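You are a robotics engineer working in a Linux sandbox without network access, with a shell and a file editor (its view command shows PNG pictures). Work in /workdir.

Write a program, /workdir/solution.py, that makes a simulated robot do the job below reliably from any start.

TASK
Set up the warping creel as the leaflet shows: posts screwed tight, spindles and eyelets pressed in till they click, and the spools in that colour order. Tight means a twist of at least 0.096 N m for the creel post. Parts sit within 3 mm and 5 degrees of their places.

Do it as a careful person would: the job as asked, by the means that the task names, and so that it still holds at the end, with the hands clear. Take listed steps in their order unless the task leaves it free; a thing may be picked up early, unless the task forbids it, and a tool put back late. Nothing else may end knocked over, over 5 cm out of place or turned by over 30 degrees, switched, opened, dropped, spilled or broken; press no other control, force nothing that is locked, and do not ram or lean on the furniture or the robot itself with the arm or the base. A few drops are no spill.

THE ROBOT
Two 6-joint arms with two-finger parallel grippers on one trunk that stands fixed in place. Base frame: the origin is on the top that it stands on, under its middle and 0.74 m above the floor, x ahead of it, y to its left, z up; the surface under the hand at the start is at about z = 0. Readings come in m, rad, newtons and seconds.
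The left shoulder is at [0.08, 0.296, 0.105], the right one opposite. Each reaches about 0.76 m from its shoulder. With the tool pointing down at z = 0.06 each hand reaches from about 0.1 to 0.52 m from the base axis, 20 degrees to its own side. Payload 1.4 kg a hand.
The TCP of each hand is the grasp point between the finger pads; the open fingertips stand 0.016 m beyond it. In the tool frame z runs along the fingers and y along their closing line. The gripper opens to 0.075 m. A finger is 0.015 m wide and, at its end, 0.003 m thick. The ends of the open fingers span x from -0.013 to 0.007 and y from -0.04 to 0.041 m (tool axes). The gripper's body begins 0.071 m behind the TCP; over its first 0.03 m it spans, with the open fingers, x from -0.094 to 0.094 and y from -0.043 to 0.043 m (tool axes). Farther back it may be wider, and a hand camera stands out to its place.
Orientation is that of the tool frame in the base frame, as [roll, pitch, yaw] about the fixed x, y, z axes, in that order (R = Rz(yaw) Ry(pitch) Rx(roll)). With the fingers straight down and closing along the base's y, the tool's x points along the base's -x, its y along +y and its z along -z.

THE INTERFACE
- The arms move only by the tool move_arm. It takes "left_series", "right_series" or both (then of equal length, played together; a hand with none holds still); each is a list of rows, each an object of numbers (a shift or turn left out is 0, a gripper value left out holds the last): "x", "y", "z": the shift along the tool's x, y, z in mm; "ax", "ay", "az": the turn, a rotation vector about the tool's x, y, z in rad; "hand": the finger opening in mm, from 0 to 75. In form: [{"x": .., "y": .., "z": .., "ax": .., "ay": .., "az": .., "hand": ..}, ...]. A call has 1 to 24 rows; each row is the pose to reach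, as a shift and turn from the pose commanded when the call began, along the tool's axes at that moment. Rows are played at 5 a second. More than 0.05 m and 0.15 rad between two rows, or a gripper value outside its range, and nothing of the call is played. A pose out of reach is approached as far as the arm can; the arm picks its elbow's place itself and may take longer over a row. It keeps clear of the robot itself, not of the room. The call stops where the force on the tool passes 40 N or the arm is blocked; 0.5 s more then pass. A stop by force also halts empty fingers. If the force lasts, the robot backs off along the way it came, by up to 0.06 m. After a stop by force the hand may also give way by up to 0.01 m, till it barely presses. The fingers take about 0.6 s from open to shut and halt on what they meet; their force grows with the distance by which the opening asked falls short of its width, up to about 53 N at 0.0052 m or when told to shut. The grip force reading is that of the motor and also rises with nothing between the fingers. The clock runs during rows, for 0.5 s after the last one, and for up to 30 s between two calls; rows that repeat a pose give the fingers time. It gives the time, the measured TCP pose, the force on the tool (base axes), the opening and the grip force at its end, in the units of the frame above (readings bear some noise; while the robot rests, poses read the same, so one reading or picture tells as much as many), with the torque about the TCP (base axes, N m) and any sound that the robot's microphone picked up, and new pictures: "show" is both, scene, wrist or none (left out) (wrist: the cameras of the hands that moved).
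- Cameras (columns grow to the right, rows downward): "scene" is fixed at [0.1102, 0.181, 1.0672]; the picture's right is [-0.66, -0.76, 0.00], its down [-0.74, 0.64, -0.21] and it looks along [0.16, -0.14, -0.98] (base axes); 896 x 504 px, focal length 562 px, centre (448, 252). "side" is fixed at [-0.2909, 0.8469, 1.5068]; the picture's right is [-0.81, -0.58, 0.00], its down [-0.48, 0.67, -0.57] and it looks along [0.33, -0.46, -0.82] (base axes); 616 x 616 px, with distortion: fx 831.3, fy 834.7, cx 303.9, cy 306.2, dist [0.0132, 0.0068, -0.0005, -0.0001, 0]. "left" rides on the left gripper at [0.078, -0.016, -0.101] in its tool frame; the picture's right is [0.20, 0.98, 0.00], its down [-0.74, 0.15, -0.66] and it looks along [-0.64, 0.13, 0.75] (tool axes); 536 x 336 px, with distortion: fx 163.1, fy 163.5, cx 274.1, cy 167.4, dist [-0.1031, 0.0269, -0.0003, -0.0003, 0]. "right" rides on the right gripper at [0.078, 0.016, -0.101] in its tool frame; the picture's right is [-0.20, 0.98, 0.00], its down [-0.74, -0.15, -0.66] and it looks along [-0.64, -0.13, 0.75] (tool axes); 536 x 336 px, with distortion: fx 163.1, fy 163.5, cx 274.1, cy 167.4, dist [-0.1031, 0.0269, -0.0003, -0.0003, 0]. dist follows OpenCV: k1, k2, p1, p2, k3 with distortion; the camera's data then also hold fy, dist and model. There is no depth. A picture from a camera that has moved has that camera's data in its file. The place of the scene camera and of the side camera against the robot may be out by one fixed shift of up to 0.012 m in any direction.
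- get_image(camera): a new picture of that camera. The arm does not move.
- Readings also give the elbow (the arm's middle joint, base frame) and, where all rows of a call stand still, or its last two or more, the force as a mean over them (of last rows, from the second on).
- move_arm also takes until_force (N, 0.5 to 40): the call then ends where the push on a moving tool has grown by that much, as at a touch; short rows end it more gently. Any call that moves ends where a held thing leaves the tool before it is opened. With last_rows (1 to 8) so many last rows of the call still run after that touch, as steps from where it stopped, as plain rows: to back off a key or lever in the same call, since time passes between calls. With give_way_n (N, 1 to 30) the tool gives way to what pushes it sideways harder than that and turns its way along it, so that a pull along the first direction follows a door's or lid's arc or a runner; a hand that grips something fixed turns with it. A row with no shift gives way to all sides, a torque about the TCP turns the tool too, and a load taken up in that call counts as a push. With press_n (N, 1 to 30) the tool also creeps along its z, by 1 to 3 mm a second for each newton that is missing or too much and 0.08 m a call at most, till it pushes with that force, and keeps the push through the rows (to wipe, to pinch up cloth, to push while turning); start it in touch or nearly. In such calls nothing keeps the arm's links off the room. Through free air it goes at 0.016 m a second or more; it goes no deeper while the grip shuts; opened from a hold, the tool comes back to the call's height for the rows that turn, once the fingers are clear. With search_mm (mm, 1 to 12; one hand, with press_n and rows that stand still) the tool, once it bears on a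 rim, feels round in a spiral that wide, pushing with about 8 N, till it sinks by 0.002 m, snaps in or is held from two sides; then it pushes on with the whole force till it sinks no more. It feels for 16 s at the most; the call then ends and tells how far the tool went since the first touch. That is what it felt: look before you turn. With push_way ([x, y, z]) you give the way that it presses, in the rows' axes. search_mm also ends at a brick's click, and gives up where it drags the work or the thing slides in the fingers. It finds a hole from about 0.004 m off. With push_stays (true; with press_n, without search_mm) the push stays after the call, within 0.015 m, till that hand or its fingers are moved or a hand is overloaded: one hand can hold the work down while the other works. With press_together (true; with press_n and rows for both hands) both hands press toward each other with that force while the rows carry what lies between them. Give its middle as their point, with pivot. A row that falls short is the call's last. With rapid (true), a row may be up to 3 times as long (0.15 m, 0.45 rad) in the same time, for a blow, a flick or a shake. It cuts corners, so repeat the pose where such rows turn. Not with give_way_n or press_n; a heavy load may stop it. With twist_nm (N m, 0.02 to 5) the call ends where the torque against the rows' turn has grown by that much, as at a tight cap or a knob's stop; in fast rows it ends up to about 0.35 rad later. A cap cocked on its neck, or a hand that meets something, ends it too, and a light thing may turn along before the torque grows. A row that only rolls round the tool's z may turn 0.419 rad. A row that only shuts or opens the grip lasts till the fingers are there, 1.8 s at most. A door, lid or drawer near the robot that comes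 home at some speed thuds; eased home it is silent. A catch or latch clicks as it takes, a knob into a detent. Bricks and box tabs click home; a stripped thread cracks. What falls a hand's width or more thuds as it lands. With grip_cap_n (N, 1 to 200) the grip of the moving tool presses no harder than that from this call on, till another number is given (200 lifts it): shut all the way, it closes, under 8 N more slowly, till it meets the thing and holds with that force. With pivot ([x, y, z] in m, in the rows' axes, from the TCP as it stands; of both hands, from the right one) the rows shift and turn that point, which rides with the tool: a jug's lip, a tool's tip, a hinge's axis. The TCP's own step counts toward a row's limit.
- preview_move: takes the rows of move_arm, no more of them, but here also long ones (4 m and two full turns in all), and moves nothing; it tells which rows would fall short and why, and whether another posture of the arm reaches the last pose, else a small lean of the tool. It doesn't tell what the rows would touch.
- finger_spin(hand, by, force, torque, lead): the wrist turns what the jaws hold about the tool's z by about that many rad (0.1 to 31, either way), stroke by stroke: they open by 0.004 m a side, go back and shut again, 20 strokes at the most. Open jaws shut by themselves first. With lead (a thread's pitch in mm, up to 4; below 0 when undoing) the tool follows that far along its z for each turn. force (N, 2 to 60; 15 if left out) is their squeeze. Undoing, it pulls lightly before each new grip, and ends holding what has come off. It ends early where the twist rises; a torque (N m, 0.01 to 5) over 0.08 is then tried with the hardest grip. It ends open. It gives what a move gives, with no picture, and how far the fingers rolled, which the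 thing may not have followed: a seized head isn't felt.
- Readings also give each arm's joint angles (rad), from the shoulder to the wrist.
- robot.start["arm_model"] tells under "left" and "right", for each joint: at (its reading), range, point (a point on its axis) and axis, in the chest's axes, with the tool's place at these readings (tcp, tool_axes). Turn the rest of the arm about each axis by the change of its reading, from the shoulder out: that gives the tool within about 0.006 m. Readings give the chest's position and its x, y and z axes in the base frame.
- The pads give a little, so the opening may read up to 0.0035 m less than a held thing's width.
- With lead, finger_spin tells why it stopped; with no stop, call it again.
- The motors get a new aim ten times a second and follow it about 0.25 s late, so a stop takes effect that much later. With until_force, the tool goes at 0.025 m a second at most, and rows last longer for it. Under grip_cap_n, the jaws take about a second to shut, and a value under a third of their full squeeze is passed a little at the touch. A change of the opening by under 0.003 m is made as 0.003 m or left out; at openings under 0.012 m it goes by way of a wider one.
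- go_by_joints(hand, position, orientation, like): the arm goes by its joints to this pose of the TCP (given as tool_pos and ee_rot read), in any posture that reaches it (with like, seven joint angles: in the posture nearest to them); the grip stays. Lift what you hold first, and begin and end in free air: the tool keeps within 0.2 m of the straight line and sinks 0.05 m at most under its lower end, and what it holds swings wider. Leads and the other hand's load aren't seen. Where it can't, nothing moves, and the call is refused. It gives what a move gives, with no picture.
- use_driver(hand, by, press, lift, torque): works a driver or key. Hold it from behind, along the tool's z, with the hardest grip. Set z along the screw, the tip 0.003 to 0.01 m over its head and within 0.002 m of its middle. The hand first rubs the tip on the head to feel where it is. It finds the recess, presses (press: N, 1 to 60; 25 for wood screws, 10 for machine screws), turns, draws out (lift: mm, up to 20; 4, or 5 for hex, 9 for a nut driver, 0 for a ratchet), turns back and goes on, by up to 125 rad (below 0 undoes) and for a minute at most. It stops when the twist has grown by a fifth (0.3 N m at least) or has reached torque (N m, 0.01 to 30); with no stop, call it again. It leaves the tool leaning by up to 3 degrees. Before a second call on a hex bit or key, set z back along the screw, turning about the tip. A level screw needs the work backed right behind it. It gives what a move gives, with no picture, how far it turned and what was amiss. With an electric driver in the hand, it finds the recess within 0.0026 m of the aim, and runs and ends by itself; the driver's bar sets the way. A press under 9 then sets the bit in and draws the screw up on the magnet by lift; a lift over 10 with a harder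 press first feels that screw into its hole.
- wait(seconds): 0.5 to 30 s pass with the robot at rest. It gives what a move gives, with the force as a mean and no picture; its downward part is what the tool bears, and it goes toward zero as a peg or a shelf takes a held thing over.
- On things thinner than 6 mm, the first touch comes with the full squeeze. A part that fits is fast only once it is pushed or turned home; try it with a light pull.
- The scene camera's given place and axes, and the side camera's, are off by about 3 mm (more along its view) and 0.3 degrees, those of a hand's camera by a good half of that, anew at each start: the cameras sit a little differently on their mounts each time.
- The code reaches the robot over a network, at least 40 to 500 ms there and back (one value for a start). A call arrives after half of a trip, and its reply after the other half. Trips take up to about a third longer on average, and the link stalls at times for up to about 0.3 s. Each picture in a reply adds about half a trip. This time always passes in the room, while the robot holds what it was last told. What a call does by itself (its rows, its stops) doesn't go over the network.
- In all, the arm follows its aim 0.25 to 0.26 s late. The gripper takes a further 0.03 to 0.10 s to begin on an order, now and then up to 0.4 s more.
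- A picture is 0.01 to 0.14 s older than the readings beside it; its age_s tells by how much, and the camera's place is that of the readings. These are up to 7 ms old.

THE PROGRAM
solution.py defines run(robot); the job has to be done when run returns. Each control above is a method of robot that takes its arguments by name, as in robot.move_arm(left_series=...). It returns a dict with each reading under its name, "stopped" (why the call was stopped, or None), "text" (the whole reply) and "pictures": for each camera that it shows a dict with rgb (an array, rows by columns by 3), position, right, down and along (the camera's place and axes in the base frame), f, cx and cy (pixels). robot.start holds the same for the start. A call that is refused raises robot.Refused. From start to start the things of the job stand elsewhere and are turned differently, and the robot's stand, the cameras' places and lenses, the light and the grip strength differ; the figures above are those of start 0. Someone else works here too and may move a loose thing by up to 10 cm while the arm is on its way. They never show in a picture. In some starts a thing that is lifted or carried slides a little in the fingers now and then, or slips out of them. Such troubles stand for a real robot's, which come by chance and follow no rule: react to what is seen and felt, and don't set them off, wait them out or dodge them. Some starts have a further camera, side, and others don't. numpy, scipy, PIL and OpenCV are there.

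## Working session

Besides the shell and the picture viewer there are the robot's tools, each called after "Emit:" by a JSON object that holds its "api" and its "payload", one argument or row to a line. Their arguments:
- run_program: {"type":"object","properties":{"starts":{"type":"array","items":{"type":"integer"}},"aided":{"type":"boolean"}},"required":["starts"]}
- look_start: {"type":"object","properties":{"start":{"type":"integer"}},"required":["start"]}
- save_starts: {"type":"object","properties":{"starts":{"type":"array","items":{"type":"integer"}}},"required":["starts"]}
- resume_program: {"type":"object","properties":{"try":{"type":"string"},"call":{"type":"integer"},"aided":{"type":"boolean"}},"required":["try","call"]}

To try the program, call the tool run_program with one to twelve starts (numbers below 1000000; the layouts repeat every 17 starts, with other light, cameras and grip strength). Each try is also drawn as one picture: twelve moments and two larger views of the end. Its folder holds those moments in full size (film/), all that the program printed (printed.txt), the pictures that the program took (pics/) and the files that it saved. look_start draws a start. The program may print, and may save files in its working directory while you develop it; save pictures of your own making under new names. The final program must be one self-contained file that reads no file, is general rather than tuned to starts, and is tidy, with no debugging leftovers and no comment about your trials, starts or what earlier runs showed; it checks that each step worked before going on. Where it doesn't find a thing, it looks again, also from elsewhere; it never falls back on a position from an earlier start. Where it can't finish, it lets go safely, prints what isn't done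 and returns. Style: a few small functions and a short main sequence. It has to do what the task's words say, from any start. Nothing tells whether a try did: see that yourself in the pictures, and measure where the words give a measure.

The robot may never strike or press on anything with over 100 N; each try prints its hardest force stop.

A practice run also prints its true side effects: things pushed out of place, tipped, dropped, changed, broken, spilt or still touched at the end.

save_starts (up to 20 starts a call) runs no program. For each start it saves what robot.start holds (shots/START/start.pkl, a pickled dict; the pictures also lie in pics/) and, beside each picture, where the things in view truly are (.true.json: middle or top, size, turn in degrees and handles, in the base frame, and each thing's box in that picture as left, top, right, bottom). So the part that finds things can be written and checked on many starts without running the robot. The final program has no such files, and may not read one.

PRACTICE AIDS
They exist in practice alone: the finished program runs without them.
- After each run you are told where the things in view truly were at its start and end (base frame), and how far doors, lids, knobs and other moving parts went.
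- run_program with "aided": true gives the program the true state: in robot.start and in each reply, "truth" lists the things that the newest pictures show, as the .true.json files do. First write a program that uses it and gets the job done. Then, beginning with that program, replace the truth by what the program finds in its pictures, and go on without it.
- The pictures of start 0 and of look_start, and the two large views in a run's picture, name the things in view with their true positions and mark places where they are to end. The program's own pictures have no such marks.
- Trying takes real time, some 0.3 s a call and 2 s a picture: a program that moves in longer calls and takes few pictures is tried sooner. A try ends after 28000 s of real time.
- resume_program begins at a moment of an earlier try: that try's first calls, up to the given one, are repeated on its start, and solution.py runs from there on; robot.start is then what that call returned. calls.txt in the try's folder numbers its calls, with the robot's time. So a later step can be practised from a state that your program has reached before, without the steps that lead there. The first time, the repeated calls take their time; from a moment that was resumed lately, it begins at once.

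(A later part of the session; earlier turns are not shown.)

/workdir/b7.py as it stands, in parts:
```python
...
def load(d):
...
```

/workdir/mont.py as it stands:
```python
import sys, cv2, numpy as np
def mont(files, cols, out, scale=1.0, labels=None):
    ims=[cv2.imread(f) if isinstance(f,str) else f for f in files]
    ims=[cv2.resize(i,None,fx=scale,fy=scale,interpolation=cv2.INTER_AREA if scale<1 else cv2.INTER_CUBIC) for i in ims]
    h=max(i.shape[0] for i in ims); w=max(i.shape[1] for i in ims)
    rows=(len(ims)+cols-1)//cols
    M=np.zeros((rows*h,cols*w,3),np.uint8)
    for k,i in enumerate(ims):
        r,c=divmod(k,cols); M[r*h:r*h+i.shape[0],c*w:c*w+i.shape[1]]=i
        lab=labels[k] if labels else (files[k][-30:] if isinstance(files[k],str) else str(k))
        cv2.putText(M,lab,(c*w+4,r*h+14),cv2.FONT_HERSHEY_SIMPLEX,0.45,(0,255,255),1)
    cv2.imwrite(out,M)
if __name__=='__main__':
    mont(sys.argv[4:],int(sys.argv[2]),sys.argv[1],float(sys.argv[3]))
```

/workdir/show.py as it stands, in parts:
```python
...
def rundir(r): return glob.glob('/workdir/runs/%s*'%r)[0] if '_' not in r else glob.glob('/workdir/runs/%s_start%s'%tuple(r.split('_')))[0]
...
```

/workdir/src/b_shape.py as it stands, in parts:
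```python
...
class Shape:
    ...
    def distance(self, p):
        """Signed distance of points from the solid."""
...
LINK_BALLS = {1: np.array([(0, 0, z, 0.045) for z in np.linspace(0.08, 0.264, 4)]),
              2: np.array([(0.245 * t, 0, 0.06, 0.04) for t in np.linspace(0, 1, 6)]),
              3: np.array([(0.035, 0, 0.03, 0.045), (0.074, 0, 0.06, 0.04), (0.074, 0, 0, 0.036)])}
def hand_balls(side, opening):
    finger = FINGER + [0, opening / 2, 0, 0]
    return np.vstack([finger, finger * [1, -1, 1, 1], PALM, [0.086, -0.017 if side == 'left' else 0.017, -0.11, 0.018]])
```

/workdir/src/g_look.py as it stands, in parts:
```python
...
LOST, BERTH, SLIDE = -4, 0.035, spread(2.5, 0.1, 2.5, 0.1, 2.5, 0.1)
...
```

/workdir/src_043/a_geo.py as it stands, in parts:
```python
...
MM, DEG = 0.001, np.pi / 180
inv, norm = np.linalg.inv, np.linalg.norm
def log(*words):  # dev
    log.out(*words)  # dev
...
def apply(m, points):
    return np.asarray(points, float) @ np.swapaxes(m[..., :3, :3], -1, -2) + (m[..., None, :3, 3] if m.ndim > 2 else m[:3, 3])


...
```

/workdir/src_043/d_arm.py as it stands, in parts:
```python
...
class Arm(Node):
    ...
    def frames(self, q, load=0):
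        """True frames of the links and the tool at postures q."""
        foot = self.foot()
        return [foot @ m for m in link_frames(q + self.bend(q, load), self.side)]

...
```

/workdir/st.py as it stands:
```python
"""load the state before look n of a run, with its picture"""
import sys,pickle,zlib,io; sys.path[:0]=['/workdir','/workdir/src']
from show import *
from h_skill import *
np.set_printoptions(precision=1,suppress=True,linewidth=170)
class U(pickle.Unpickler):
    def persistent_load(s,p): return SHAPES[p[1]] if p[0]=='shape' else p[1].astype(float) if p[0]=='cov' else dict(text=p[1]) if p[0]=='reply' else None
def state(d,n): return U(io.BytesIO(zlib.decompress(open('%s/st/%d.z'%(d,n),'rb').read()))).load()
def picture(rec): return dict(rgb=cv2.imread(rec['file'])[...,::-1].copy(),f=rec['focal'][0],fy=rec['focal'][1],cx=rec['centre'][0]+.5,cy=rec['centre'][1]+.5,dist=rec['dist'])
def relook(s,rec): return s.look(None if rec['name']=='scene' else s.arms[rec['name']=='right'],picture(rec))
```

View /workdir/v/m.png

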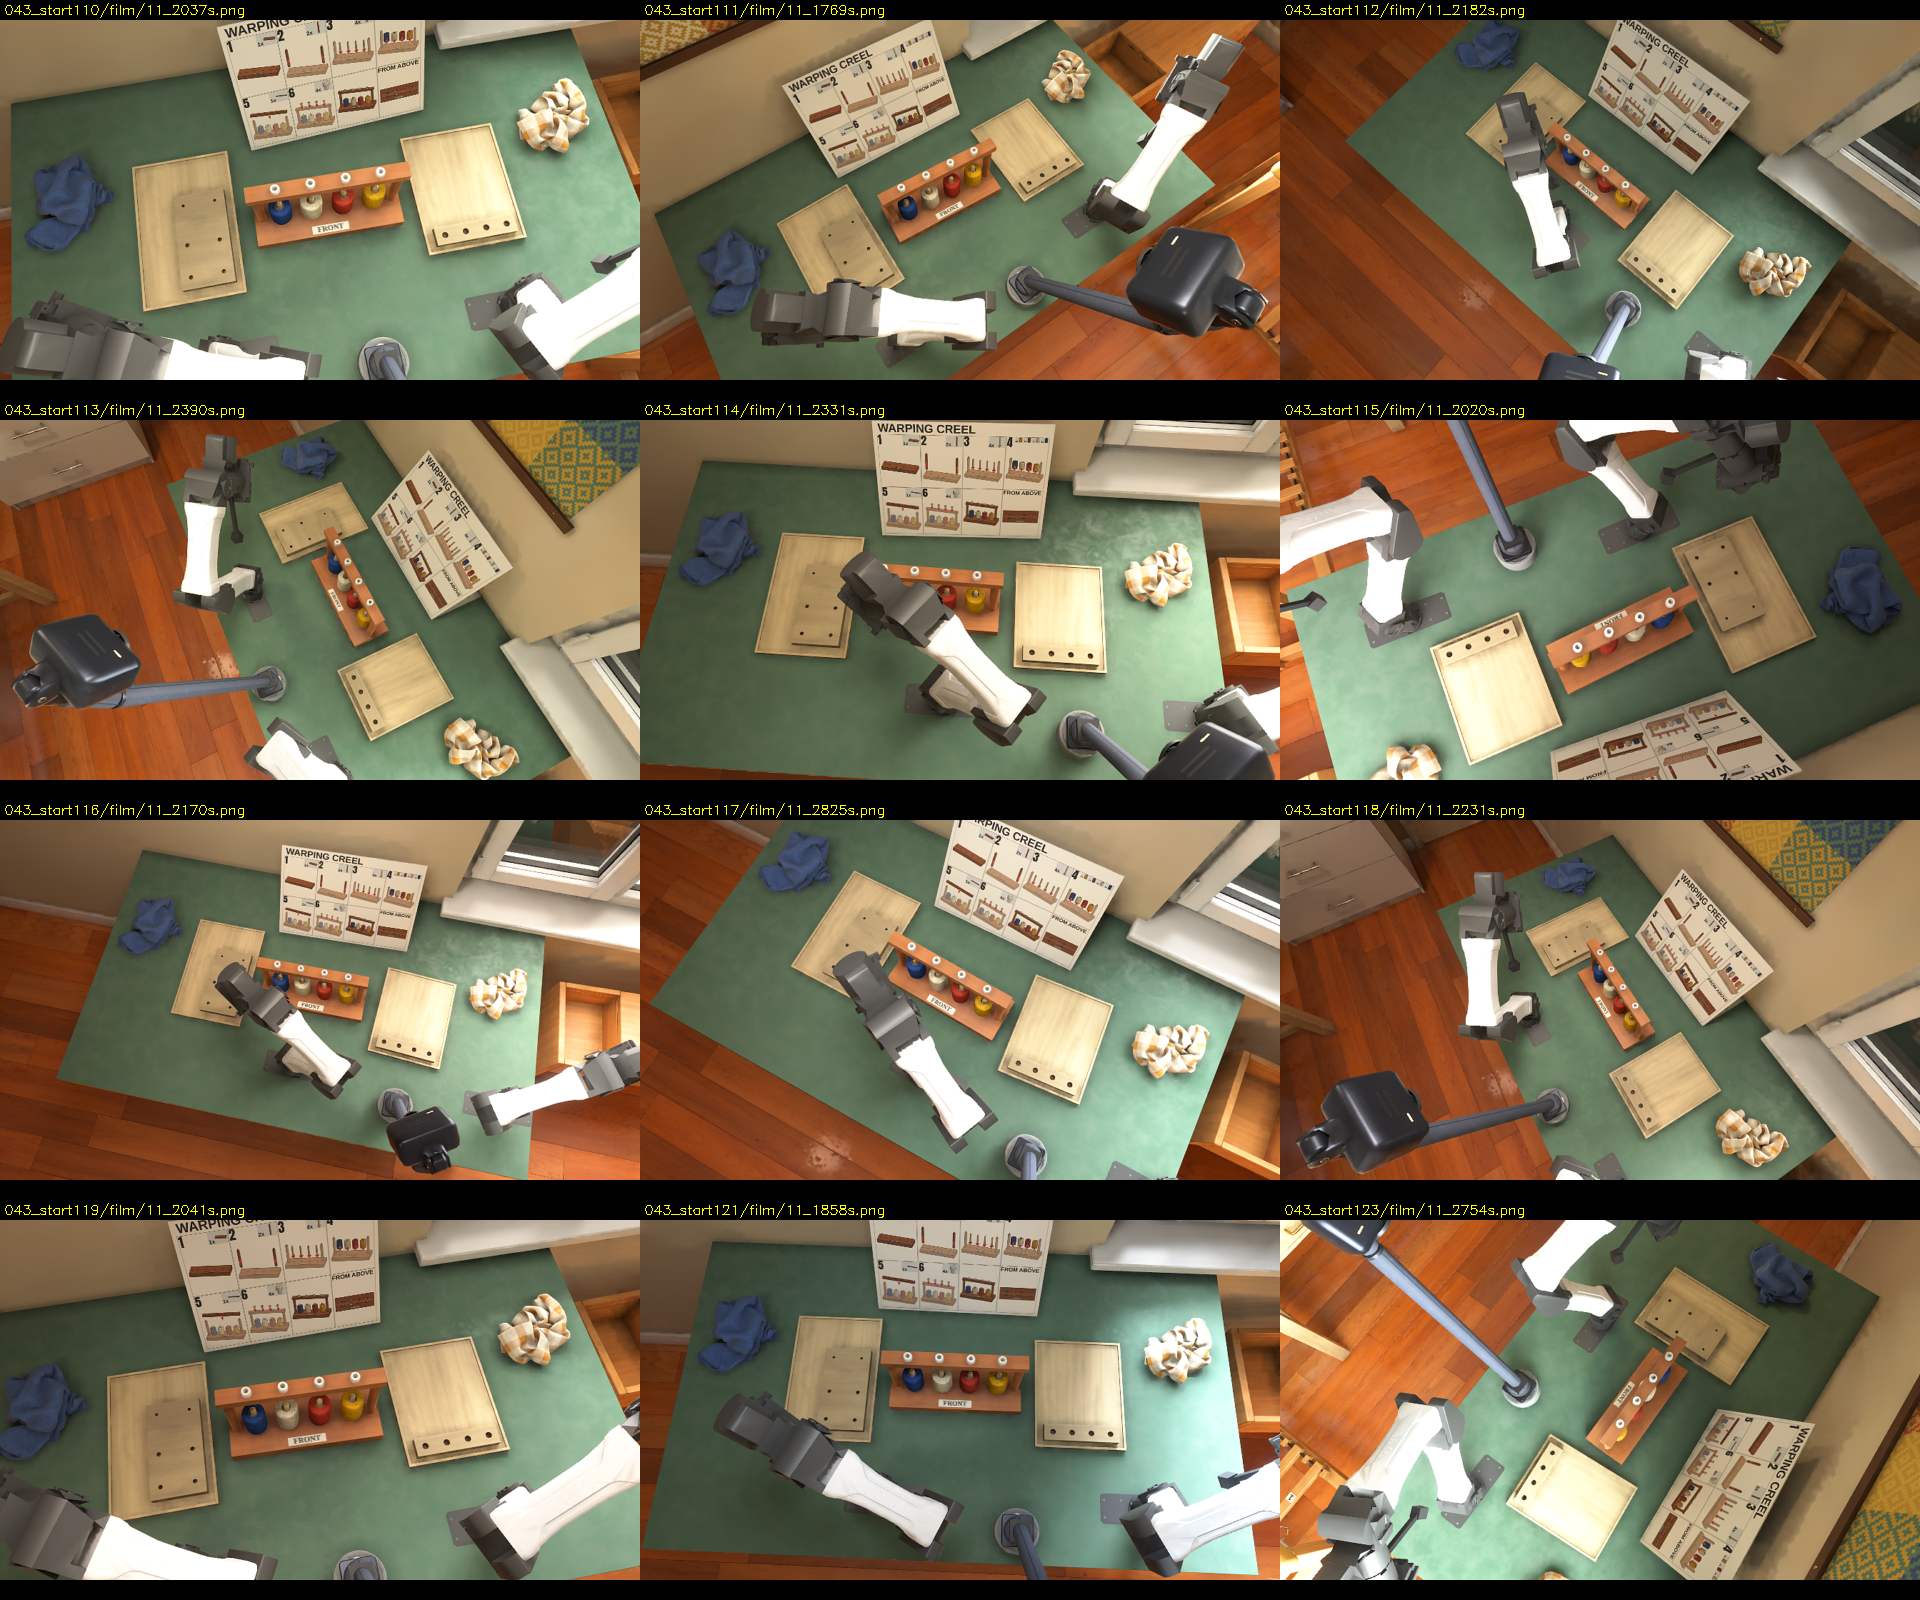

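View /workdir/runs/043_start117/film.png

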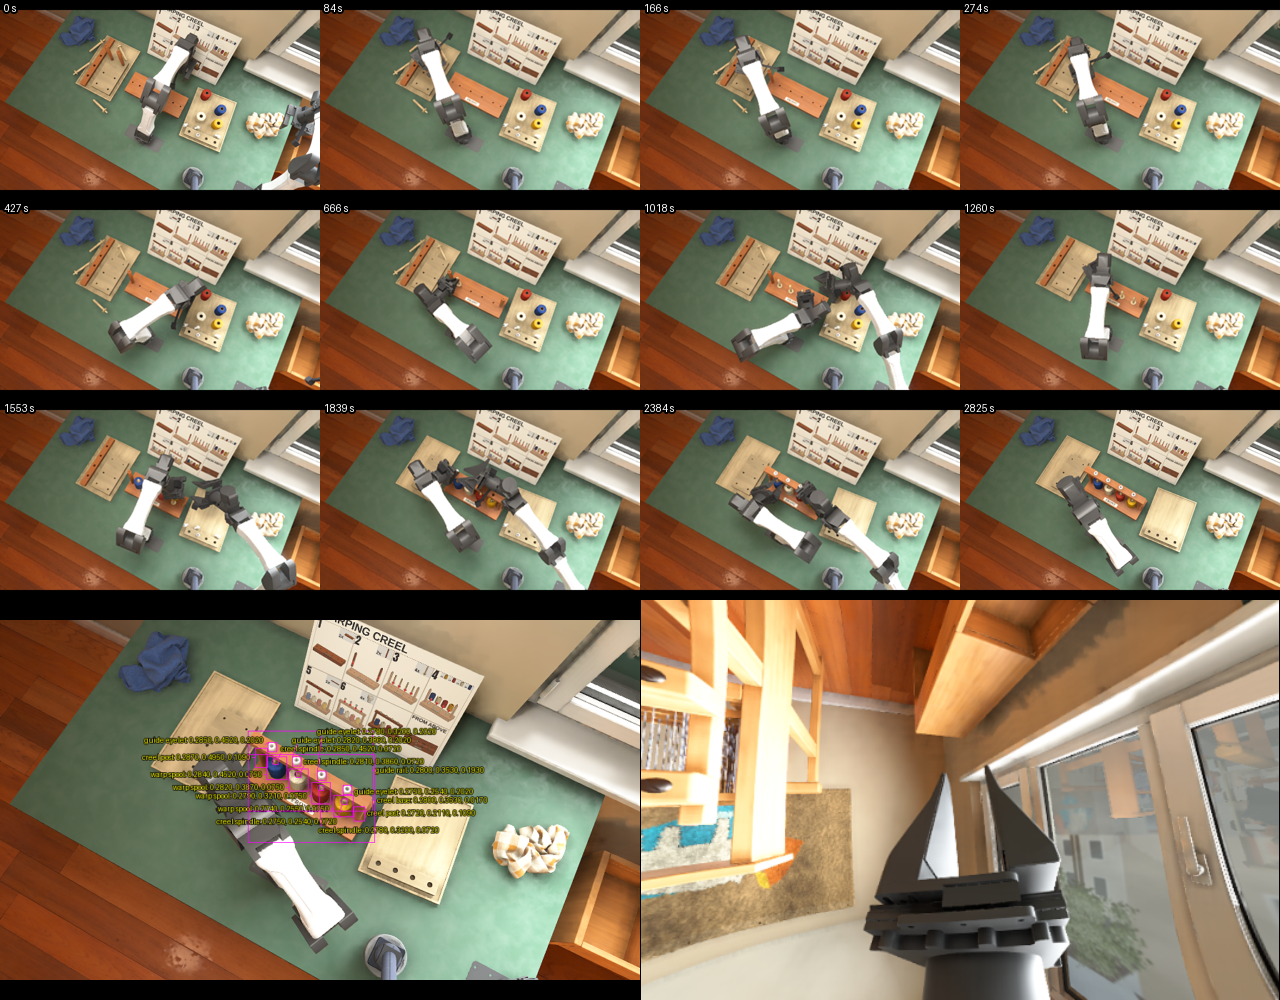

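```bash
cd /workdir; cat src/d_arm.py; for n in 110 111 112 113 114 115 116 117 118 119 121 123; do echo -n "$n: "; grep go_by_joints runs/043_start$n/calls.txt | awk '{printf "%s ",$1}'; echo; done; grep -c "" runs/043_start110/printed.txt; python - <<'EOF'
import cv2,glob
im=cv2.imread(sorted(glob.glob('runs/043_start123/film/*.png'))[-1]); cv2.imwrite('v/m.png',cv2.resize(im[110:290,270:450],None,fx=4,fy=4,interpolation=cv2.INTER_CUBIC))
EOF
```

```text
from c2_find import *

# ---------------------------------------------------------------- the arms

MASSES = ((1, (0, 0, 0.13), 1.2), (2, (0.12, 0, 0.055), 1.0), (3, (0.06, 0, 0.05), 0.47), (4, (0, 0, 0), 0.4),
          (5, (0.06, 0, -0.013), 0.5))
FRICTION = np.array([0.25, 0.55, 0.55, 0.42, 0.38, 0.4]) * DEG
# How far each joint trails its aim by friction and for a N m of weight, and how well that is known beforehand.
LAG = np.c_[FRICTION, np.array([0, 0, -0.05, 0.1, -0.5, 0]) * DEG]
LAG_DOUBT = np.c_[0.2 * FRICTION, np.array([0.01, 0.03, 0.04, 0.3, 0.8, 0.8]) * DEG]
STIFFNESS, RUN_UP = np.array([80, 80, 80, 10, 10, 10]), 1.2 * DEG
# An arm's unknowns: shift and turn of its foot, and for each joint its offset, its give for a N m and its play.
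ARM_MEAN = np.r_[spread(5, 0, -1, 0, -0.3, 0), np.array([0, 0, 0, 0.5, 0, 0, 0, .05, .06, .8, 1.2, 1, .2, .05, 0, 0, 0, 0]) * DEG]
ARM_DOUBT = np.r_[spread(12, 8, 5, .5, .6, .6), np.array([.8, .8, .8, 2.5, 1.6, 1.6, 0, .05, .06, .4, .6, .6, .1, .05, .05, .1, .1, .1]) * DEG]
HAND_DOUBT = spread(0.6, 0.6, 0.6, 0.17, 0.17, 0.17)


def joint_moments(frames, point, force):
    """Moment about each joint of a force at a point."""
    return np.stack([(np.cross(point - m[..., :3, 3], force) * (m[..., :3, :3] @ axis)).sum(-1)
                     for m, axis in zip(frames, AXES)], -1)


def weight_moments(frames):
    return sum(joint_moments(frames, frames[i][..., :3, :3] @ centre + frames[i][..., :3, 3], -9.81 * mass * Z)
               * (np.arange(6) <= i) for i, centre, mass in MASSES)


def between(a, b, step, turn):
    """Poses on the straight way from a to b, no more than a step and a turn apart."""
    move = twist(inv(a) @ b)
    n = int(max(norm(move[:3]) / step, norm(move[3:]) / turn)) + 1
    share = np.arange(1, n + 1)[:, None] / n
    return a @ pose(share * move[:3], share * move[3:])


def picture_pose(picture):
    return frame(picture['position'], picture['right'], picture['along'])


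class Arm(Node):
    """An arm: where its tool truly is for a posture as read, and the moves that take it to a posture."""

    def __init__(self, world, robot, side):
        super().__init__(world, np.eye(4), ARM_DOUBT)
        self.robot, self.side, self.error, self.held, self.clicks = robot, side, ARM_MEAN.copy(), None, 0
        self.hand, self.plinth = Node(world, np.eye(4), HAND_DOUBT, self), Node(world, np.eye(4), kind='foot')
        self.aim, self.adrift, self.shunned = self.reading(robot.start), False, []
        self.lag, self.lag_cov = LAG.copy(), np.square(LAG_DOUBT)[:, None] * np.eye(2)
        self.q, self.slack, self.way = inverse(self.aim, side), np.zeros(6), np.zeros(6)
        self.camera = Node(world, inv(self.aim) @ picture_pose(robot.start['pictures'][side]),
                           spread(1.5, 1.5, 1.5, 0.2, 0.2, 0.2), self.hand)
        self.read(robot.start)

    @property
    def other(self):
        return next(arm for arm in self.world.arms if arm is not self)

    def reading(self, reply):
        return pose(reply[self.side + '_tool_pos'], Rotation.from_euler('xyz', reply[self.side + '_ee_rot']).as_rotvec())

    def read(self, reply):
        q = inverse(self.reading(reply), self.side)
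        keep = np.exp(-norm(q - self.q) / 0.6)
        self.world.forget(self.hand, keep, HAND_DOUBT * np.sqrt(1 - keep ** 2))
        self.hand.local = pose(*np.split(keep * twist(self.hand.local), 2))
        self.slack = np.clip(self.slack + (q - self.q) / (0.2 * DEG), -1, 1)
        self.q, self.reply, self.opening = q, reply, reply[self.side + '_opening']
        self.strain = np.nan_to_num(inverse(self.aim, self.side) - q)
        self.force = np.array(reply.get(self.side + '_mean force', reply[self.side + '_wrist_force']))
        self.shift(0)

    def foot(self):
        return pose(SHOULDER[self.side] + self.error[:3], self.error[3:6]) @ pose(-SHOULDER[self.side])

    def bend(self, q, load=0):
        """How far the joints truly stand from their readings."""
        offset, give, play = self.error[6:].reshape(3, 6)
        return offset + give * (weight_moments(link_frames(q, self.side)) + load) - play * self.slack

    def frames(self, q, load=0):
        """True frames of the links and the tool at postures q."""
        foot = self.foot()
        return [foot @ m for m in link_frames(q + self.bend(q, load), self.side)]

    def tool(self, q):
        return self.frames(q)[-1] @ self.hand.local

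    def posture(self, tool):
        """Joint readings that truly put the tool at these poses; NaN where out of reach."""
        real = inverse(inv(self.foot()) @ tool @ inv(self.hand.local), self.side)
        return real - self.bend(np.nan_to_num(real) - self.error[6:12])

    def shift(self, step):
        self.error = self.error + step
        self.links = self.frames(self.q, STIFFNESS * (np.clip(self.strain, -1.5 * FRICTION, 1.5 * FRICTION) - self.strain))
        self.local, self.plinth.local = self.links[-1], self.foot() @ pose(SHOULDER[self.side] * [1, 1, 0])

    def sensitivity(self):
        turn, tcp = self.local[:3, :3], self.local[:3, 3]
        axes = [*np.eye(3), *(m[:3, :3] @ axis for m, axis in zip(self.links, AXES))]
        points = [SHOULDER[self.side]] * 3 + [m[:3, 3] for m in self.links]
        turns = np.array([np.r_[np.cross(a, tcp - p) @ turn, a @ turn] for a, p in zip(axes, points)]).T
        joints = turns[:, 3:]
        return np.hstack([np.vstack([turn.T, np.zeros((3, 3))]), turns,
                          joints * weight_moments(self.links), -joints * self.slack])

    def balls(self, q, opening=None):
        """Centres (for each posture) and radii of the balls that fill the hand and the links."""
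        frames = self.frames(q)
        groups = [(frames[-1], hand_balls(self.side, self.opening if opening is None else opening))]
        groups += [(frames[i], balls) for i, balls in LINK_BALLS.items()]
        return (np.concatenate([apply(m, balls[:, :3]) for m, balls in groups], -2),
                np.concatenate([balls[:, 3] for _, balls in groups]))

    def call(self, aims, opening=None, **options):
        """Play up to 24 aims for the tool, as read; tells whether all were played."""
        steps = [twist(inv(self.aim) @ m) * np.repeat([1000, 1], 3) for m in aims]
        grip = {} if opening is None else {'hand': float(np.clip(opening / MM, 0, 75))}
        rows = [dict(zip(('x', 'y', 'z', 'ax', 'ay', 'az'), step.tolist()), **grip) for step in steps]
        reply = self.robot.move_arm(**{self.side + '_series': rows}, **options)
        self.clicks += 'snap' in reply['text'] or 'click' in reply['text']
        whole = not (reply['stopped'] or 'out of reach' in reply['text'] or 'leant' in reply['text'])
        self.aim = aims[-1] if whole else self.reading(reply)
        for arm in self.world.arms:
            arm.adrift |= not whole
            arm.read(reply)
        if self.held and 'left the tool' in reply['text']:
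            raise Snag('the %s slipped out of the fingers' % self.held.kind)
        return whole

    def take_aim(self):
        """After a stop the robot's aim is not known exactly: give it a new one, the pose at which the arm stands."""
        position, orientation, like = (list(self.reply[self.side + name]) for name in ('_tool_pos', '_ee_rot', '_joint angles'))
        try:
            reply = self.robot.go_by_joints(hand=self.side, position=position, orientation=orientation, like=like)
        except self.robot.Refused:
            return
        self.aim, self.adrift = self.reading(self.reply), bool(reply['stopped'])
        self.read(reply)

    def burdens(self, q):
        return np.c_[self.way, weight_moments(link_frames(q, self.side))]

    def learn(self, moved):
        """Note how far the joints that have just moved freely trail their aims."""
        burdens = self.burdens(self.q)
        reach = np.einsum('jab,jb->ja', self.lag_cov, burdens) * (np.abs(moved) > 2 * DEG)[:, None]
        gain = reach / ((reach * burdens).sum(1) + (0.4 * DEG) ** 2)[:, None]
        self.lag = self.lag + gain * (self.strain - (self.lag * burdens).sum(1))[:, None]
        self.lag_cov = self.lag_cov - gain[:, :, None] * reach[:, None]

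    def play(self, postures, opening=None, rest=1, **options):
        """Go through postures, aiming beyond each by what friction, weight and play hold back."""
        aims = []
        for before, q in zip([self.q, *postures], postures):
            self.way = np.clip(self.way + (q - before) / (0.12 * DEG), -1, 1)
            beyond = (self.lag * self.burdens(q)).sum(1) + self.error[18:] * (self.way - self.slack)
            aims.append(forward(np.clip(q + beyond, LOW + 0.003, HIGH - 0.003), self.side))
        return self.steer(aims + aims[-1:] * rest, opening, **options)

    def steer(self, aims, opening=None, **options):
        """Play any number of aims, with rows put between those that lie too far apart."""
        if self.adrift:
            self.take_aim()
        rows = []
        for before, aim in zip([self.aim, *aims], aims):
            rows += list(between(before, aim, 0.045, 0.14))
        return all(self.call(rows[i:i + 24], opening, **options) for i in range(0, len(rows), 24))

    def move(self, tool, step=12 * MM):
        """Take the tool straight to a true pose; tells whether it could."""
        postures = self.line(tool, step)
        return bool((joint_room(postures) > 0).all()) and self.play(postures)

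    def creep(self, tool):
        """Take the tool to a true pose by a slow run-up from above, long enough for every joint to come unstuck."""
        goal, above = self.posture(np.array([tool, pose(8 * MM * Z) @ tool]))
        raising = np.sign(joint_moments(link_frames(goal, self.side), tool[:3, 3], Z) + 1e-3)
        start = np.where(np.abs(above - goal) > RUN_UP, above, goal + RUN_UP * raising).clip(LOW + 0.01, HIGH - 0.01)
        return min(joint_room(goal), joint_room(start)) > 0 and self.play(
            [*self.sweep(self.q, start, 12 * MM), *np.linspace(start, goal, 5)])

    def grip(self, opening, force=200):
        return self.call([self.aim] * (6 if opening == 0 else 3), opening, grip_cap_n=force)

    def sweep(self, a, b, step=35 * MM):
        """Postures from a to b, close enough together to be rows."""
        fine = np.linspace(a, b, 41)
        m = forward(fine, self.side)
        turn = Rotation.from_matrix(np.swapaxes(m[:-1, :3, :3], 1, 2) @ m[1:, :3, :3]).magnitude()
        cost = np.r_[0, np.cumsum(np.maximum(norm(np.diff(m[:, :3, 3], axis=0), axis=1) / step, turn / 0.115) + 1e-9)]
        return a + (b - a) * np.interp(np.linspace(0, cost[-1], int(cost[-1]) + 2)[1:], cost, np.linspace(0, 1, 41))[:, None]

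    def line(self, tool, step=12 * MM):
        """Postures that take the tool straight to a true pose."""
        return self.posture(between(self.hand.pose, tool, step, 0.1))
110: 339 347 
111: 
112: 261 264 938 948 955 964 968 
113: 
114: 224 261 815 820 
115: 210 290 
116: 
117: 252 254 256 258 260 262 266 1310 1333 
118: 390 423 
119: 291 336 442 462 
121: 
123: 891 893 896 902 
1
```

View /workdir/v/m.png

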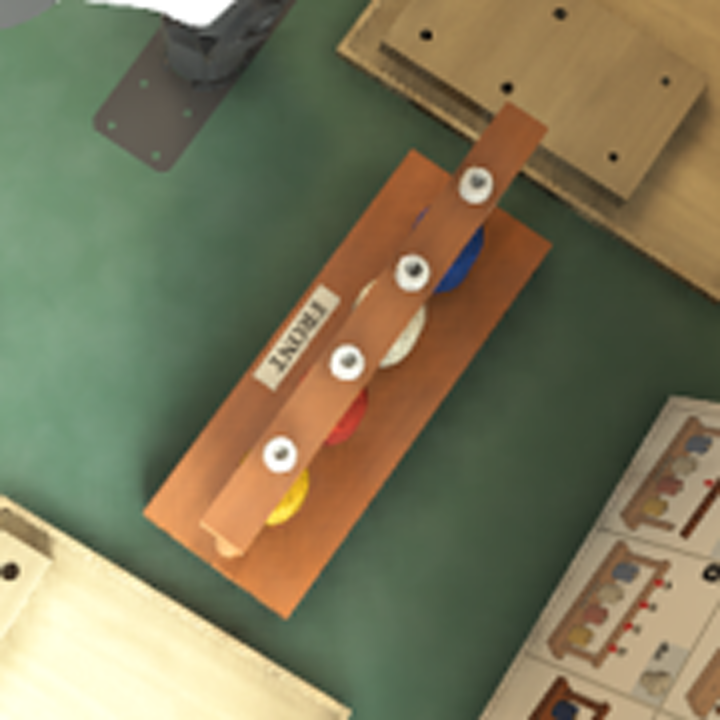

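```bash
cd /workdir; cat > t29.py <<'EOF'
import sys,glob,cv2
from mont import mont
def pics(run):
    d='runs/043_start%s'%run if '_' not in str(run) else 'runs/%s_start%s'%tuple(run.split('_'))
    calls=[l.split() for l in open(d+'/calls.txt') if l.strip() and l.split()[0].isdigit()]
    g=[(int(c[0]),c[1]) for c in calls if c[-1]=='get_image']
    fs=sorted((f for f in glob.glob(d+'/pics/*.png') if not f.split('/')[-1].startswith('000')),key=lambda f:int(f.split('/')[-1].split('_')[0]))
    assert len(g)==len(fs),(len(g),len(fs))
    return calls,list(zip(g,fs))
if __name__=='__main__':
    files=[];labels=[]
    for a in sys.argv[1:]:
        run,n=a.split(':'); n=int(n); calls,P=pics(run)
        before=[p for p in P if p[0][0]<n][-3:]; after=[p for p in P if p[0][0]>n][:2]
        for (c,t),f in before+after: files.append(cv2.resize(cv2.imread(f),(536,336))); labels.append('%s@%d: call %d %s'%(run,n,c,f.split('_')[-1][:-4]))
        print(a,' '.join('%s:%s%s'%(c[0],c[1],c[-1][:2]) for c in calls if n-9<=int(c[0])<=n+3))
    mont(files,5,'v/m.png',0.7,labels)
EOF
python t29.py 110:339 114:224 114:815 117:252 117:1310 118:390
```

```text
110:339 330:770.3mo 331:770.4ge 332:773.4mo 333:773.5ge 334:779.3mo 335:783.4mo 336:783.4ge 337:787.0mo 338:788.4mo 339:789.2go 340:791.2mo 341:794.3mo 342:794.3ge
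114:224 215:592.1mo 216:596.7mo 217:601.2mo 218:601.4ge 219:602.9mo 220:605.6mo 221:610.2mo 222:612.7mo 223:614.2mo 224:615.1go 225:620.6mo 226:622.3mo 227:626.9mo
114:815 806:1845.0ge 807:1847.3mo 808:1847.5ge 809:1849.7mo 810:1849.9ge 811:1852.0mo 812:1853.1mo 813:1854.2mo 814:1855.4mo 815:1856.3go 816:1857.8mo 817:1859.4mo 818:1859.6ge
117:252 243:647.3ge 244:649.8mo 245:651.8mo 246:653.7mo 247:653.8ge 248:662.1mo 249:666.0mo 250:671.8mo 251:674.1mo 252:675.0go 253:675.8mo 254:676.8go 255:677.6mo
117:1310 1301:2701.9ge 1302:2703.8mo 1303:2704.8mo 1304:2705.9mo 1305:2707.0mo 1306:2708.0mo 1307:2709.1mo 1308:2710.2mo 1309:2711.6mo 1310:2712.4go 1311:2714.3mo 1312:2716.2mo 1313:2716.3ge
118:390 381:997.6mo 382:1003.8mo 383:1004.7mo 384:1005.0ge 385:1008.7mo 386:1010.2mo 387:1010.5ge 388:1014.3mo 389:1015.7mo 390:1016.7go 391:1018.9mo 392:1024.6mo 393:1024.8ge
```

View /workdir/v/m.png

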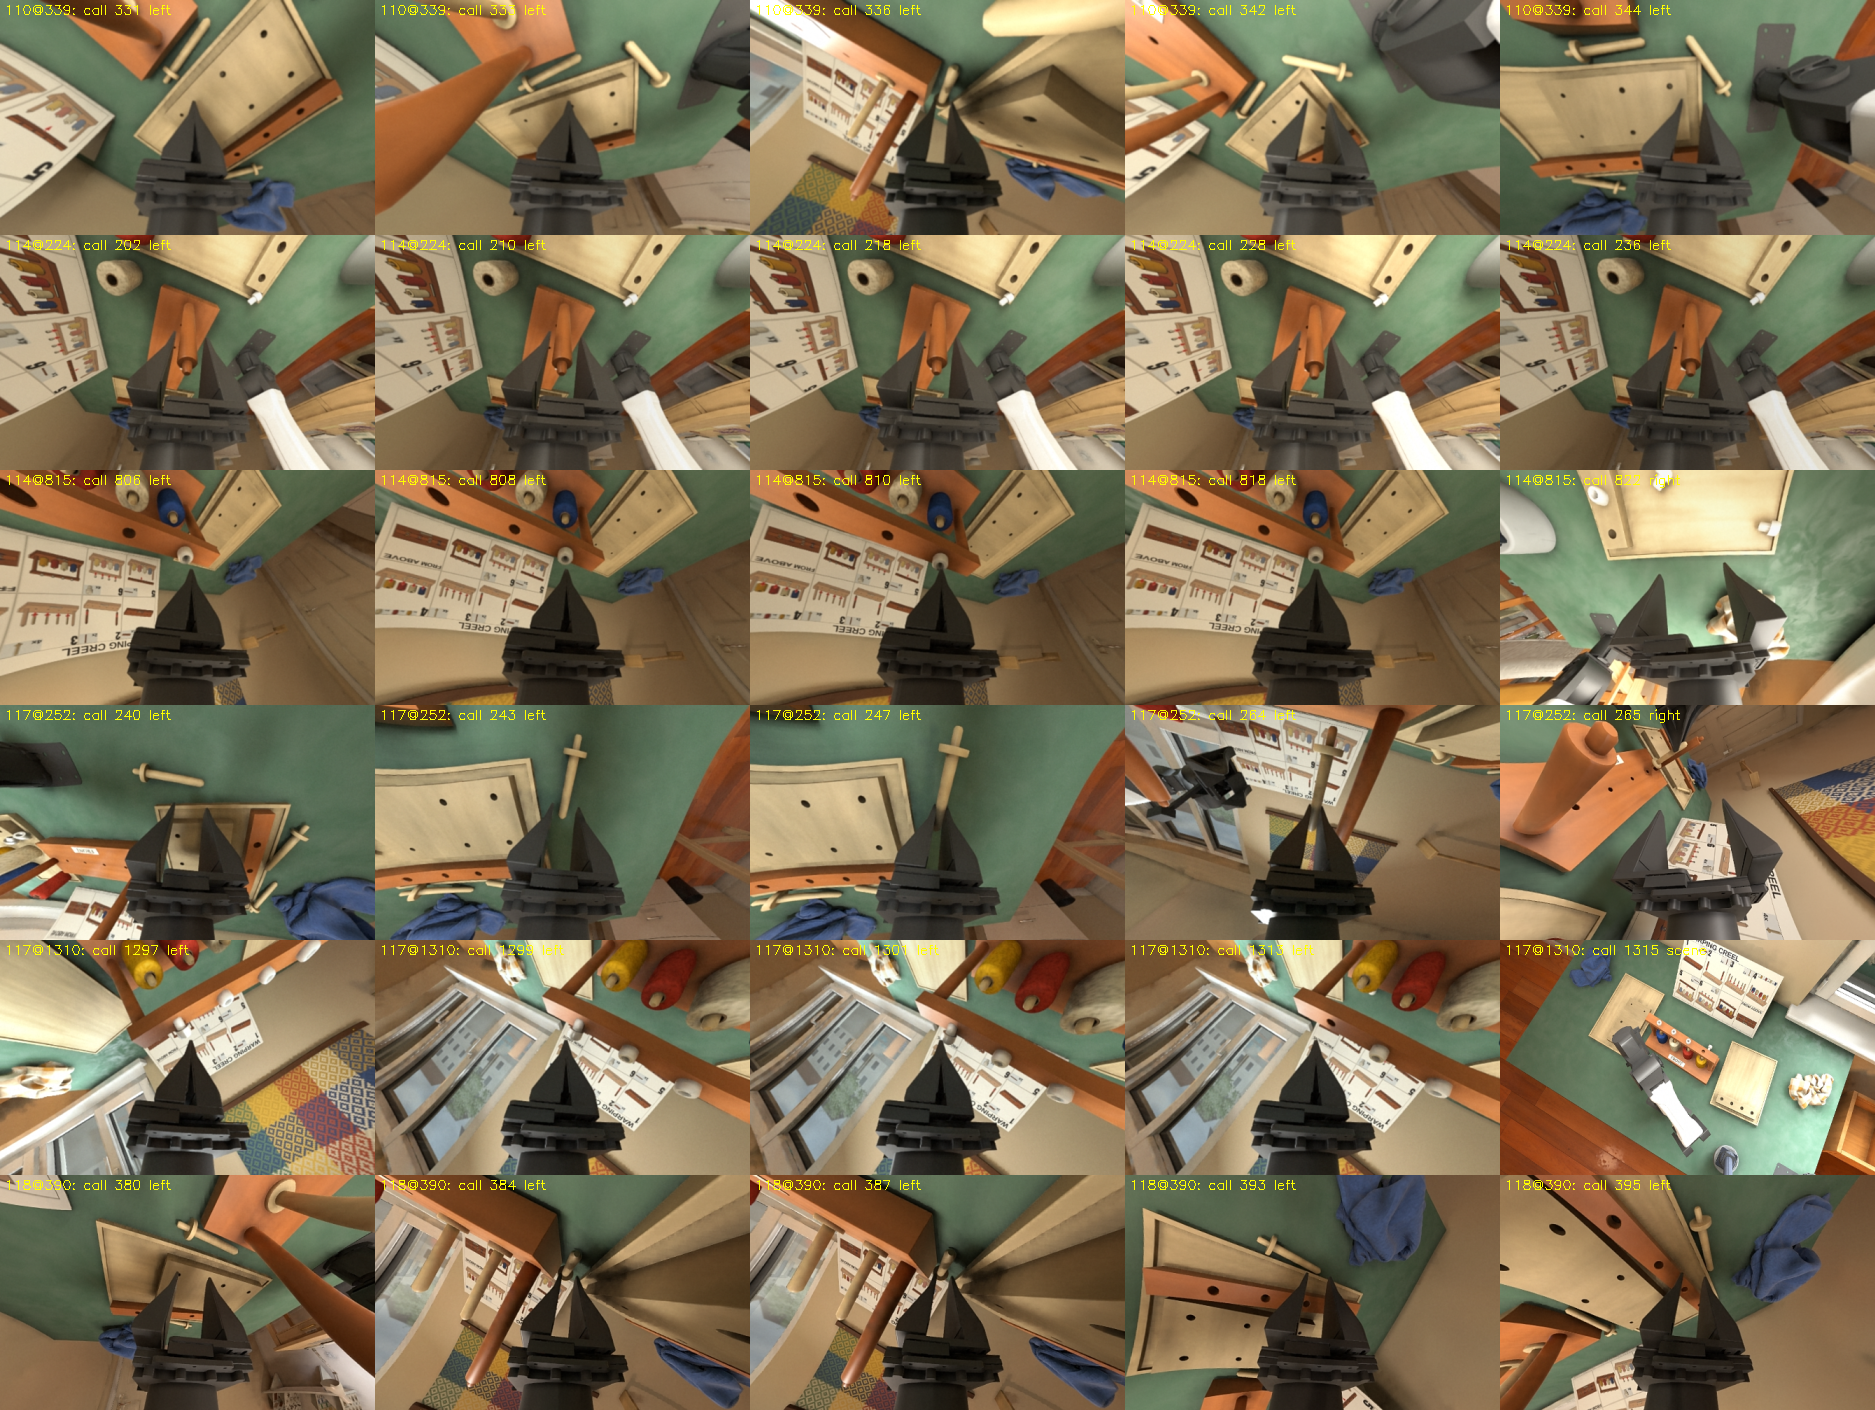

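```bash
cd /workdir; grep -n -i -B3 -A3 "force.*stop\|stop.*force\|passed 40\|blocked" runs/03[3-7]*/log.txt | cut -c1-220 | head -120; echo; grep -h "SNAG" runs/03[4-7]*/log.txt | cut -c11-70 | sort | uniq -c | sort -rn; python - <<'EOF'
import re,glob,numpy as np
F=[]
for f in glob.glob('/workdir/runs/03[4-7]*/log.txt'):
    for l in open(f):
        if 'reached' in l and '!!' not in l:
            x=[float(v) for v in re.findall(r'-?\d+\.\d*',l)]
            if len(x)==6: F.append((np.linalg.norm(x[:3]),np.linalg.norm(x[3:]),f[14:25],l[:4]))
print(len(F)); print(*sorted(F,key=lambda a:-a[1])[:25],sep='\n')
EOF
```

```text
runs/034_start75/log.txt-301- 757 1674    locate eyelet [ 222.1 -139.8   17.6] [-0.3  0.9 -0. ] 28 0.72
runs/034_start75/log.txt-302- 757 1674   eyelet [ 222.4 -140.8   17.8] right merit 7.1 [ 11.4   0.  -10.9   0.  -75.    0. ] rest
runs/034_start75/log.txt-303- 761 1690    reached [0.5 0.6 2.4] [-0.4 -0.7  3.9]
runs/034_start75/log.txt:304: 762 1691    !! ['stopped in row 2 (right hand): the force on the tool passed its limit at 48 N (the readings are from after the stop); the commanded pose is now the measured one']
runs/034_start75/log.txt-305- 762 1691    gripped 11.1 [ -44.9 -365.7 -406.5  126.1  -12.6    9. ]
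runs/034_start75/log.txt-306- 763 1692    !! ['heard: thud']
runs/034_start75/log.txt-307- 764 1694 SNAG the eyelet did not come up 
--
runs/034_start76/log.txt-96- 311  728   spindle [334.4 230.8  11. ] left merit 9.7 [   7.7    0.    44.1   -0.  -125.    -0. ] 
runs/034_start76/log.txt-97- 315  740    reached [-3.4  0.3  3.8] [-6.6  3.5 10.2]
runs/034_start76/log.txt-98- 318  744    reached [-3.1  1.   3.4] [-11.1   6.7  14.1]
runs/034_start76/log.txt:99: 321  748    !! ['stopped in row 8 (left hand): the force on the tool passed its limit at 40 N (the readings are from after the stop); the commanded pose is now the measured one']
runs/034_start76/log.txt-100- 321  748 SNAG the hand stopped short of the spindle 
runs/034_start76/log.txt-101- 329  761    locate spindle [396.9 506.8  16.3] [ 0.9 -0.5 -0. ] 45 0.67
runs/034_start76/log.txt-102- 329  761   spindle [430.4 490.6  15.5] left merit 11.9 [-7.4  0.  15.7  0.  80.   0. ] rest

     16 SNAG the eyelet did not click 
      9 SNAG the fingers do not get round the eyelet 
      3 SNAG the hand stopped short of the spindle 
      3 SNAG the eyelet cannot be grasped 
      2 SNAG things have moved 
      2 SNAG there is no way to press the spindle 
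      2 SNAG the tray came up with the spindle 
      2 SNAG the rail is not to be seen in the hand 
      2 SNAG the fingers missed the spindle 
      1 SNAG the rail met something 
      1 SNAG the rail does not go in 
      1 SNAG the hand stopped short of the rail 
      1 SNAG the fingers missed the eyelet 
      1 SNAG the fingers do not get round the spindle 
      1 SNAG the eyelet does not go in 
      1 SNAG the eyelet did not come up 
      1 SNAG something is in the way of the fingers 
496
(np.float64(4.708502946797421), np.float64(19.15489493575989), '034_start76', ' 318')
(np.float64(3.769615364994153), np.float64(18.070141117323907), '036_start93', ' 313')
(np.float64(3.698648401781386), np.float64(17.232817529353696), '036_start85', ' 701')
(np.float64(5.384236250388722), np.float64(15.040611689688687), '036_start84', ' 291')
(np.float64(5.021951811795888), np.float64(13.928747251637528), '036_start84', ' 288')
(np.float64(14.961951744341377), np.float64(13.916896205691843), '036_start86', ' 831')
(np.float64(11.322543883774529), np.float64(13.555810562264433), '034_start75', ' 255')
(np.float64(5.0990195135927845), np.float64(12.986531484580476), '036_start93', ' 310')
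(np.float64(1.8466185312619388), np.float64(12.959166639873105), '036_start90', ' 781')
(np.float64(9.036038955205981), np.float64(12.958394962340051), '034_start75', ' 258')
(np.float64(5.107837115648853), np.float64(12.64317997973611), '034_start76', ' 315')
(np.float64(15.038949431393139), np.float64(11.817360111293892), '036_start86', ' 828')
(np.float64(1.6643316977093239), np.float64(11.610770861575041), '034_start76', ' 265')
(np.float64(2.2203603311174516), np.float64(11.337548235840057), '036_start94', ' 564')
(np.float64(12.220474622534102), np.float64(11.16422858956229), '034_start75', ' 252')
(np.float64(6.763135367564367), np.float64(11.035397591387452), '036_start86', ' 921')
(np.float64(2.9410882339705484), np.float64(11.006361796706484), '036_start87', ' 918')
(np.float64(1.268857754044952), np.float64(10.99136024339117), '036_start86', ' 428')
(np.float64(6.459102104782057), np.float64(10.546563421323555), '034_start79', ' 575')
(np.float64(6.513063795173513), np.float64(10.494760597555334), '036_start86', ' 788')
(np.float64(2.0248456731316584), np.float64(10.406248123122953), '036_start94', ' 688')
(np.float64(5.5154328932550705), np.float64(10.3860483341837), '036_start90', ' 778')
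(np.float64(0.714142842854285), np.float64(10.249390225764653), '036_start84', ' 133')
(np.float64(6.252199612936234), np.float64(10.16021653312566), '036_start86', ' 791')
(np.float64(2.1563858652847827), np.float64(10.00299955013495), '035_start73', '  56')
```

```bash
cd /workdir; cat > t30.py <<'EOF'
import sys,os; os.environ['OMP_NUM_THREADS']='1'
from st import *
def moves(d):
    out=[]
    with open(d+'/moves.pkl','rb') as f:
        while True:
            try: out.append(pickle.load(f))
            except EOFError: return out
for run,n in [('034_76',315),('034_76',318),('036_93',310),('036_93',313),('036_84',288),('036_84',291),('036_85',701),('036_86',831)]:
    d=rundir(run); M=[m for m in moves(d) if m['n']==n][0]
    ns=sorted(int(f[:-2]) for f in os.listdir(d+'/st')); s=state(d,min(k for k in ns if k>n)); s.berth=BERTH
    arm=s.arms[M['side']=='right']; q=M['q']; op=state(d,max(k for k in ns if k<n)).arms[M['side']=='right'].opening
    fr=arm.frames(q); T=fr[-1]@arm.hand.local
    print(run,n,M['side'],'op %.0f'%(op/MM),'tcp',T[:3,3]/MM,'z',np.round(T[:3,2],2).tolist(),'x',np.round(T[:3,0],2).tolist(),'force',M['force'],'strain',(M['aims'][-1]-q)/DEG,'q',q/DEG)
    hb=hand_balls(arm.side,op); c=apply(T,hb[:,:3]); res=[('table',)+min((c[i,2]-hb[i,3],i) for i in range(len(hb)))]
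    for t in s.things:
        g=t.shape.distance(apply(inv(t.pose),c))-hb[:,3]; res.append((t.kind,g.min(),g.argmin()))
    for k,g,i in sorted(res,key=lambda r:r[1])[:4]: print('    ',k,'%.1f'%(g/MM),'ball',hb[i]/MM)
    for i,b in LINK_BALLS.items():
        c=apply(fr[i],b[:,:3]); print('     link',i,'table %.0f'%((c[:,2]-b[:,3]).min()/MM),[(t.kind,round((t.shape.distance(apply(inv(t.pose),c))-b[:,3]).min()/MM)) for t in s.things if (t.shape.distance(apply(inv(t.pose),c))-b[:,3]).min()<0.03])
EOF
python t30.py
```

```text
034_76 315 left op 18 tcp [324.9 232.7  21.4] z [0.65, -0.22, -0.72] x [-0.75, -0.26, -0.6] force [-6.6  3.5 10.2] strain [-0.5  1.6  1.1 -2.8 -0.7 -0.5] q [ -6.1 -17.1  64.1   4.    8.1 -21.3]
     spindle 1.9 ball [ 1.  11.  13.5  1.9]
     table 3.5 ball [ 4.1 11.  13.5  1.9]
     spindle board 3.8 ball [ 1.8 14.3 -4.3  4.2]
     base 4.3 ball [  0.9 -15.5 -10.8   5.1]
     link 1 table 140 [('foot', -28)]
     link 2 table 183 []
     link 3 table 132 []
034_76 318 left op 18 tcp [325.6 233.4  20.8] z [0.66, -0.22, -0.72] x [-0.75, -0.26, -0.61] force [-11.1   6.7  14.1] strain [-0.5  2.6  0.8 -3.2 -0.6 -0.4] q [ -6.1 -17.3  64.5   3.2   7.8 -21.3]
     spindle 2.7 ball [ 1.  11.  13.5  1.9]
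     spindle board 3.0 ball [ 1.8 14.3 -4.3  4.2]
     table 3.0 ball [ 4.1 11.  13.5  1.9]
     base 5.0 ball [  0.9 -15.5 -10.8   5.1]
     link 1 table 140 [('foot', -29)]
     link 2 table 181 []
     link 3 table 131 []
036_93 310 left op 18 tcp [323.7 231.9  21.2] z [0.6, -0.25, -0.76] x [-0.8, -0.24, -0.55] force [-7.6  3.3 10. ] strain [-0.3  1.7  0.5 -2.1 -0.6 -0.2] q [ -5.2 -14.9  60.6   8.9  10.2 -19.8]
     spindle 1.3 ball [ 1.  10.9 13.5  1.9]
     table 3.1 ball [ 4.1 10.9 13.5  1.9]
     base 3.7 ball [  0.9 -15.4 -10.8   5.1]
     spindle board 4.2 ball [ 1.8 14.2 -4.3  4.2]
     link 1 table 141 [('foot', -28)]
     link 2 table 190 []
     link 3 table 136 []
036_93 313 left op 18 tcp [326.  233.6  20.9] z [0.61, -0.24, -0.76] x [-0.79, -0.25, -0.55] force [-9.9  4.6 14.4] strain [-0.5  2.2  0.6 -2.5 -0.7 -0.3] q [ -4.9 -14.4  60.4   8.5  10.3 -19.7]
     spindle -5.8 ball [-13.7 -14.2  -4.3   4.2]
     table 2.7 ball [ 4.1 10.9 13.5  1.9]
     spindle board 2.9 ball [ 2.5 13.2  1.2  3.5]
     base 5.3 ball [  0.9 -15.4 -10.8   5.1]
     link 1 table 141 [('foot', -27)]
     link 2 table 189 []
     link 3 table 136 []
036_84 288 left op 28 tcp [193.4 394.4  31.1] z [0.11, 0.71, -0.7] x [0.1, 0.69, 0.72] force [-2.8  1.1 13.6] strain [-0.4  1.6  0.7 -1.9 -0.1 -0.4] q [-28.4 -10.8  69.7  49.4 -42.1  65. ]
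     table 6.2 ball [-81.3 -29.8 -64.   11.5]
     spindle 7.1 ball [-2.1 16.  13.5  1.9]
     spindle board 7.1 ball [-5.3 16.  13.5  1.9]
     foot 10.2 ball [-65.5 -38.  -83.   12. ]
     link 1 table 139 [('foot', -26)]
     link 2 table 146 []
     link 3 table 56 []
036_84 291 left op 28 tcp [194.3 392.3  31.6] z [0.11, 0.71, -0.7] x [0.11, 0.69, 0.72] force [-1.5  1.4 14.9] strain [ 0.2  1.9  1.2 -3.4  0.6  0.1] q [-29.1 -10.   69.3  49.8 -42.   64.3]
     table 6.0 ball [-81.3  29.8 -64.   11.5]
     spindle 7.9 ball [ -2.1 -16.   13.5   1.9]
     spindle board 9.0 ball [-2.1 16.  13.5  1.9]
     foot 10.6 ball [-65.5 -38.  -83.   12. ]
     link 1 table 139 [('foot', -26)]
     link 2 table 145 []
     link 3 table 55 []
036_85 701 left op 60 tcp [ 290.2 -294.2   67.4] z [0.55, -0.52, -0.66] x [-0.47, 0.46, -0.75] force [  4.9 -16.4   2. ] strain [ 0.2 -1.4  0.6 -0.4 -0.3 -0.2] q [-72.9  58.4 -50.1  37.4 -23.1 -21.6]
     yellow 3.7 ball [ 4.1 31.8 13.5  1.9]
     spool board 33.5 ball [  4.1 -31.8  13.5   1.9]
     table 53.3 ball [  4.1 -31.8  13.5   1.9]
     foot 78.2 ball [  86.  -17. -110.   18.]
     link 1 table 102 [('foot', -13)]
     link 2 table 223 []
     link 3 table 174 []
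036_86 831 right op 22 tcp [168.9 -18.2  40.2] z [0.47, -0.27, -0.84] x [-0.84, 0.14, -0.52] force [ 2.2  5.  12.8] strain [ 0.3  1.9  2.3 -2.4 -2.9  1.2] q [79.4 19.3 11.8 69.2 31.  92.4]
     mast 0.5 ball [  86.   17. -110.   18.]
     spool board 1.1 ball [  4.1 -13.2  13.5   1.9]
     eyelet 2.5 ball [  4.1 -13.2  13.5   1.9]
     table 22.7 ball [ 4.1 13.2 13.5  1.9]
     link 1 table 136 [('foot', -30)]
     link 2 table 235 []
     link 3 table 151 []
```

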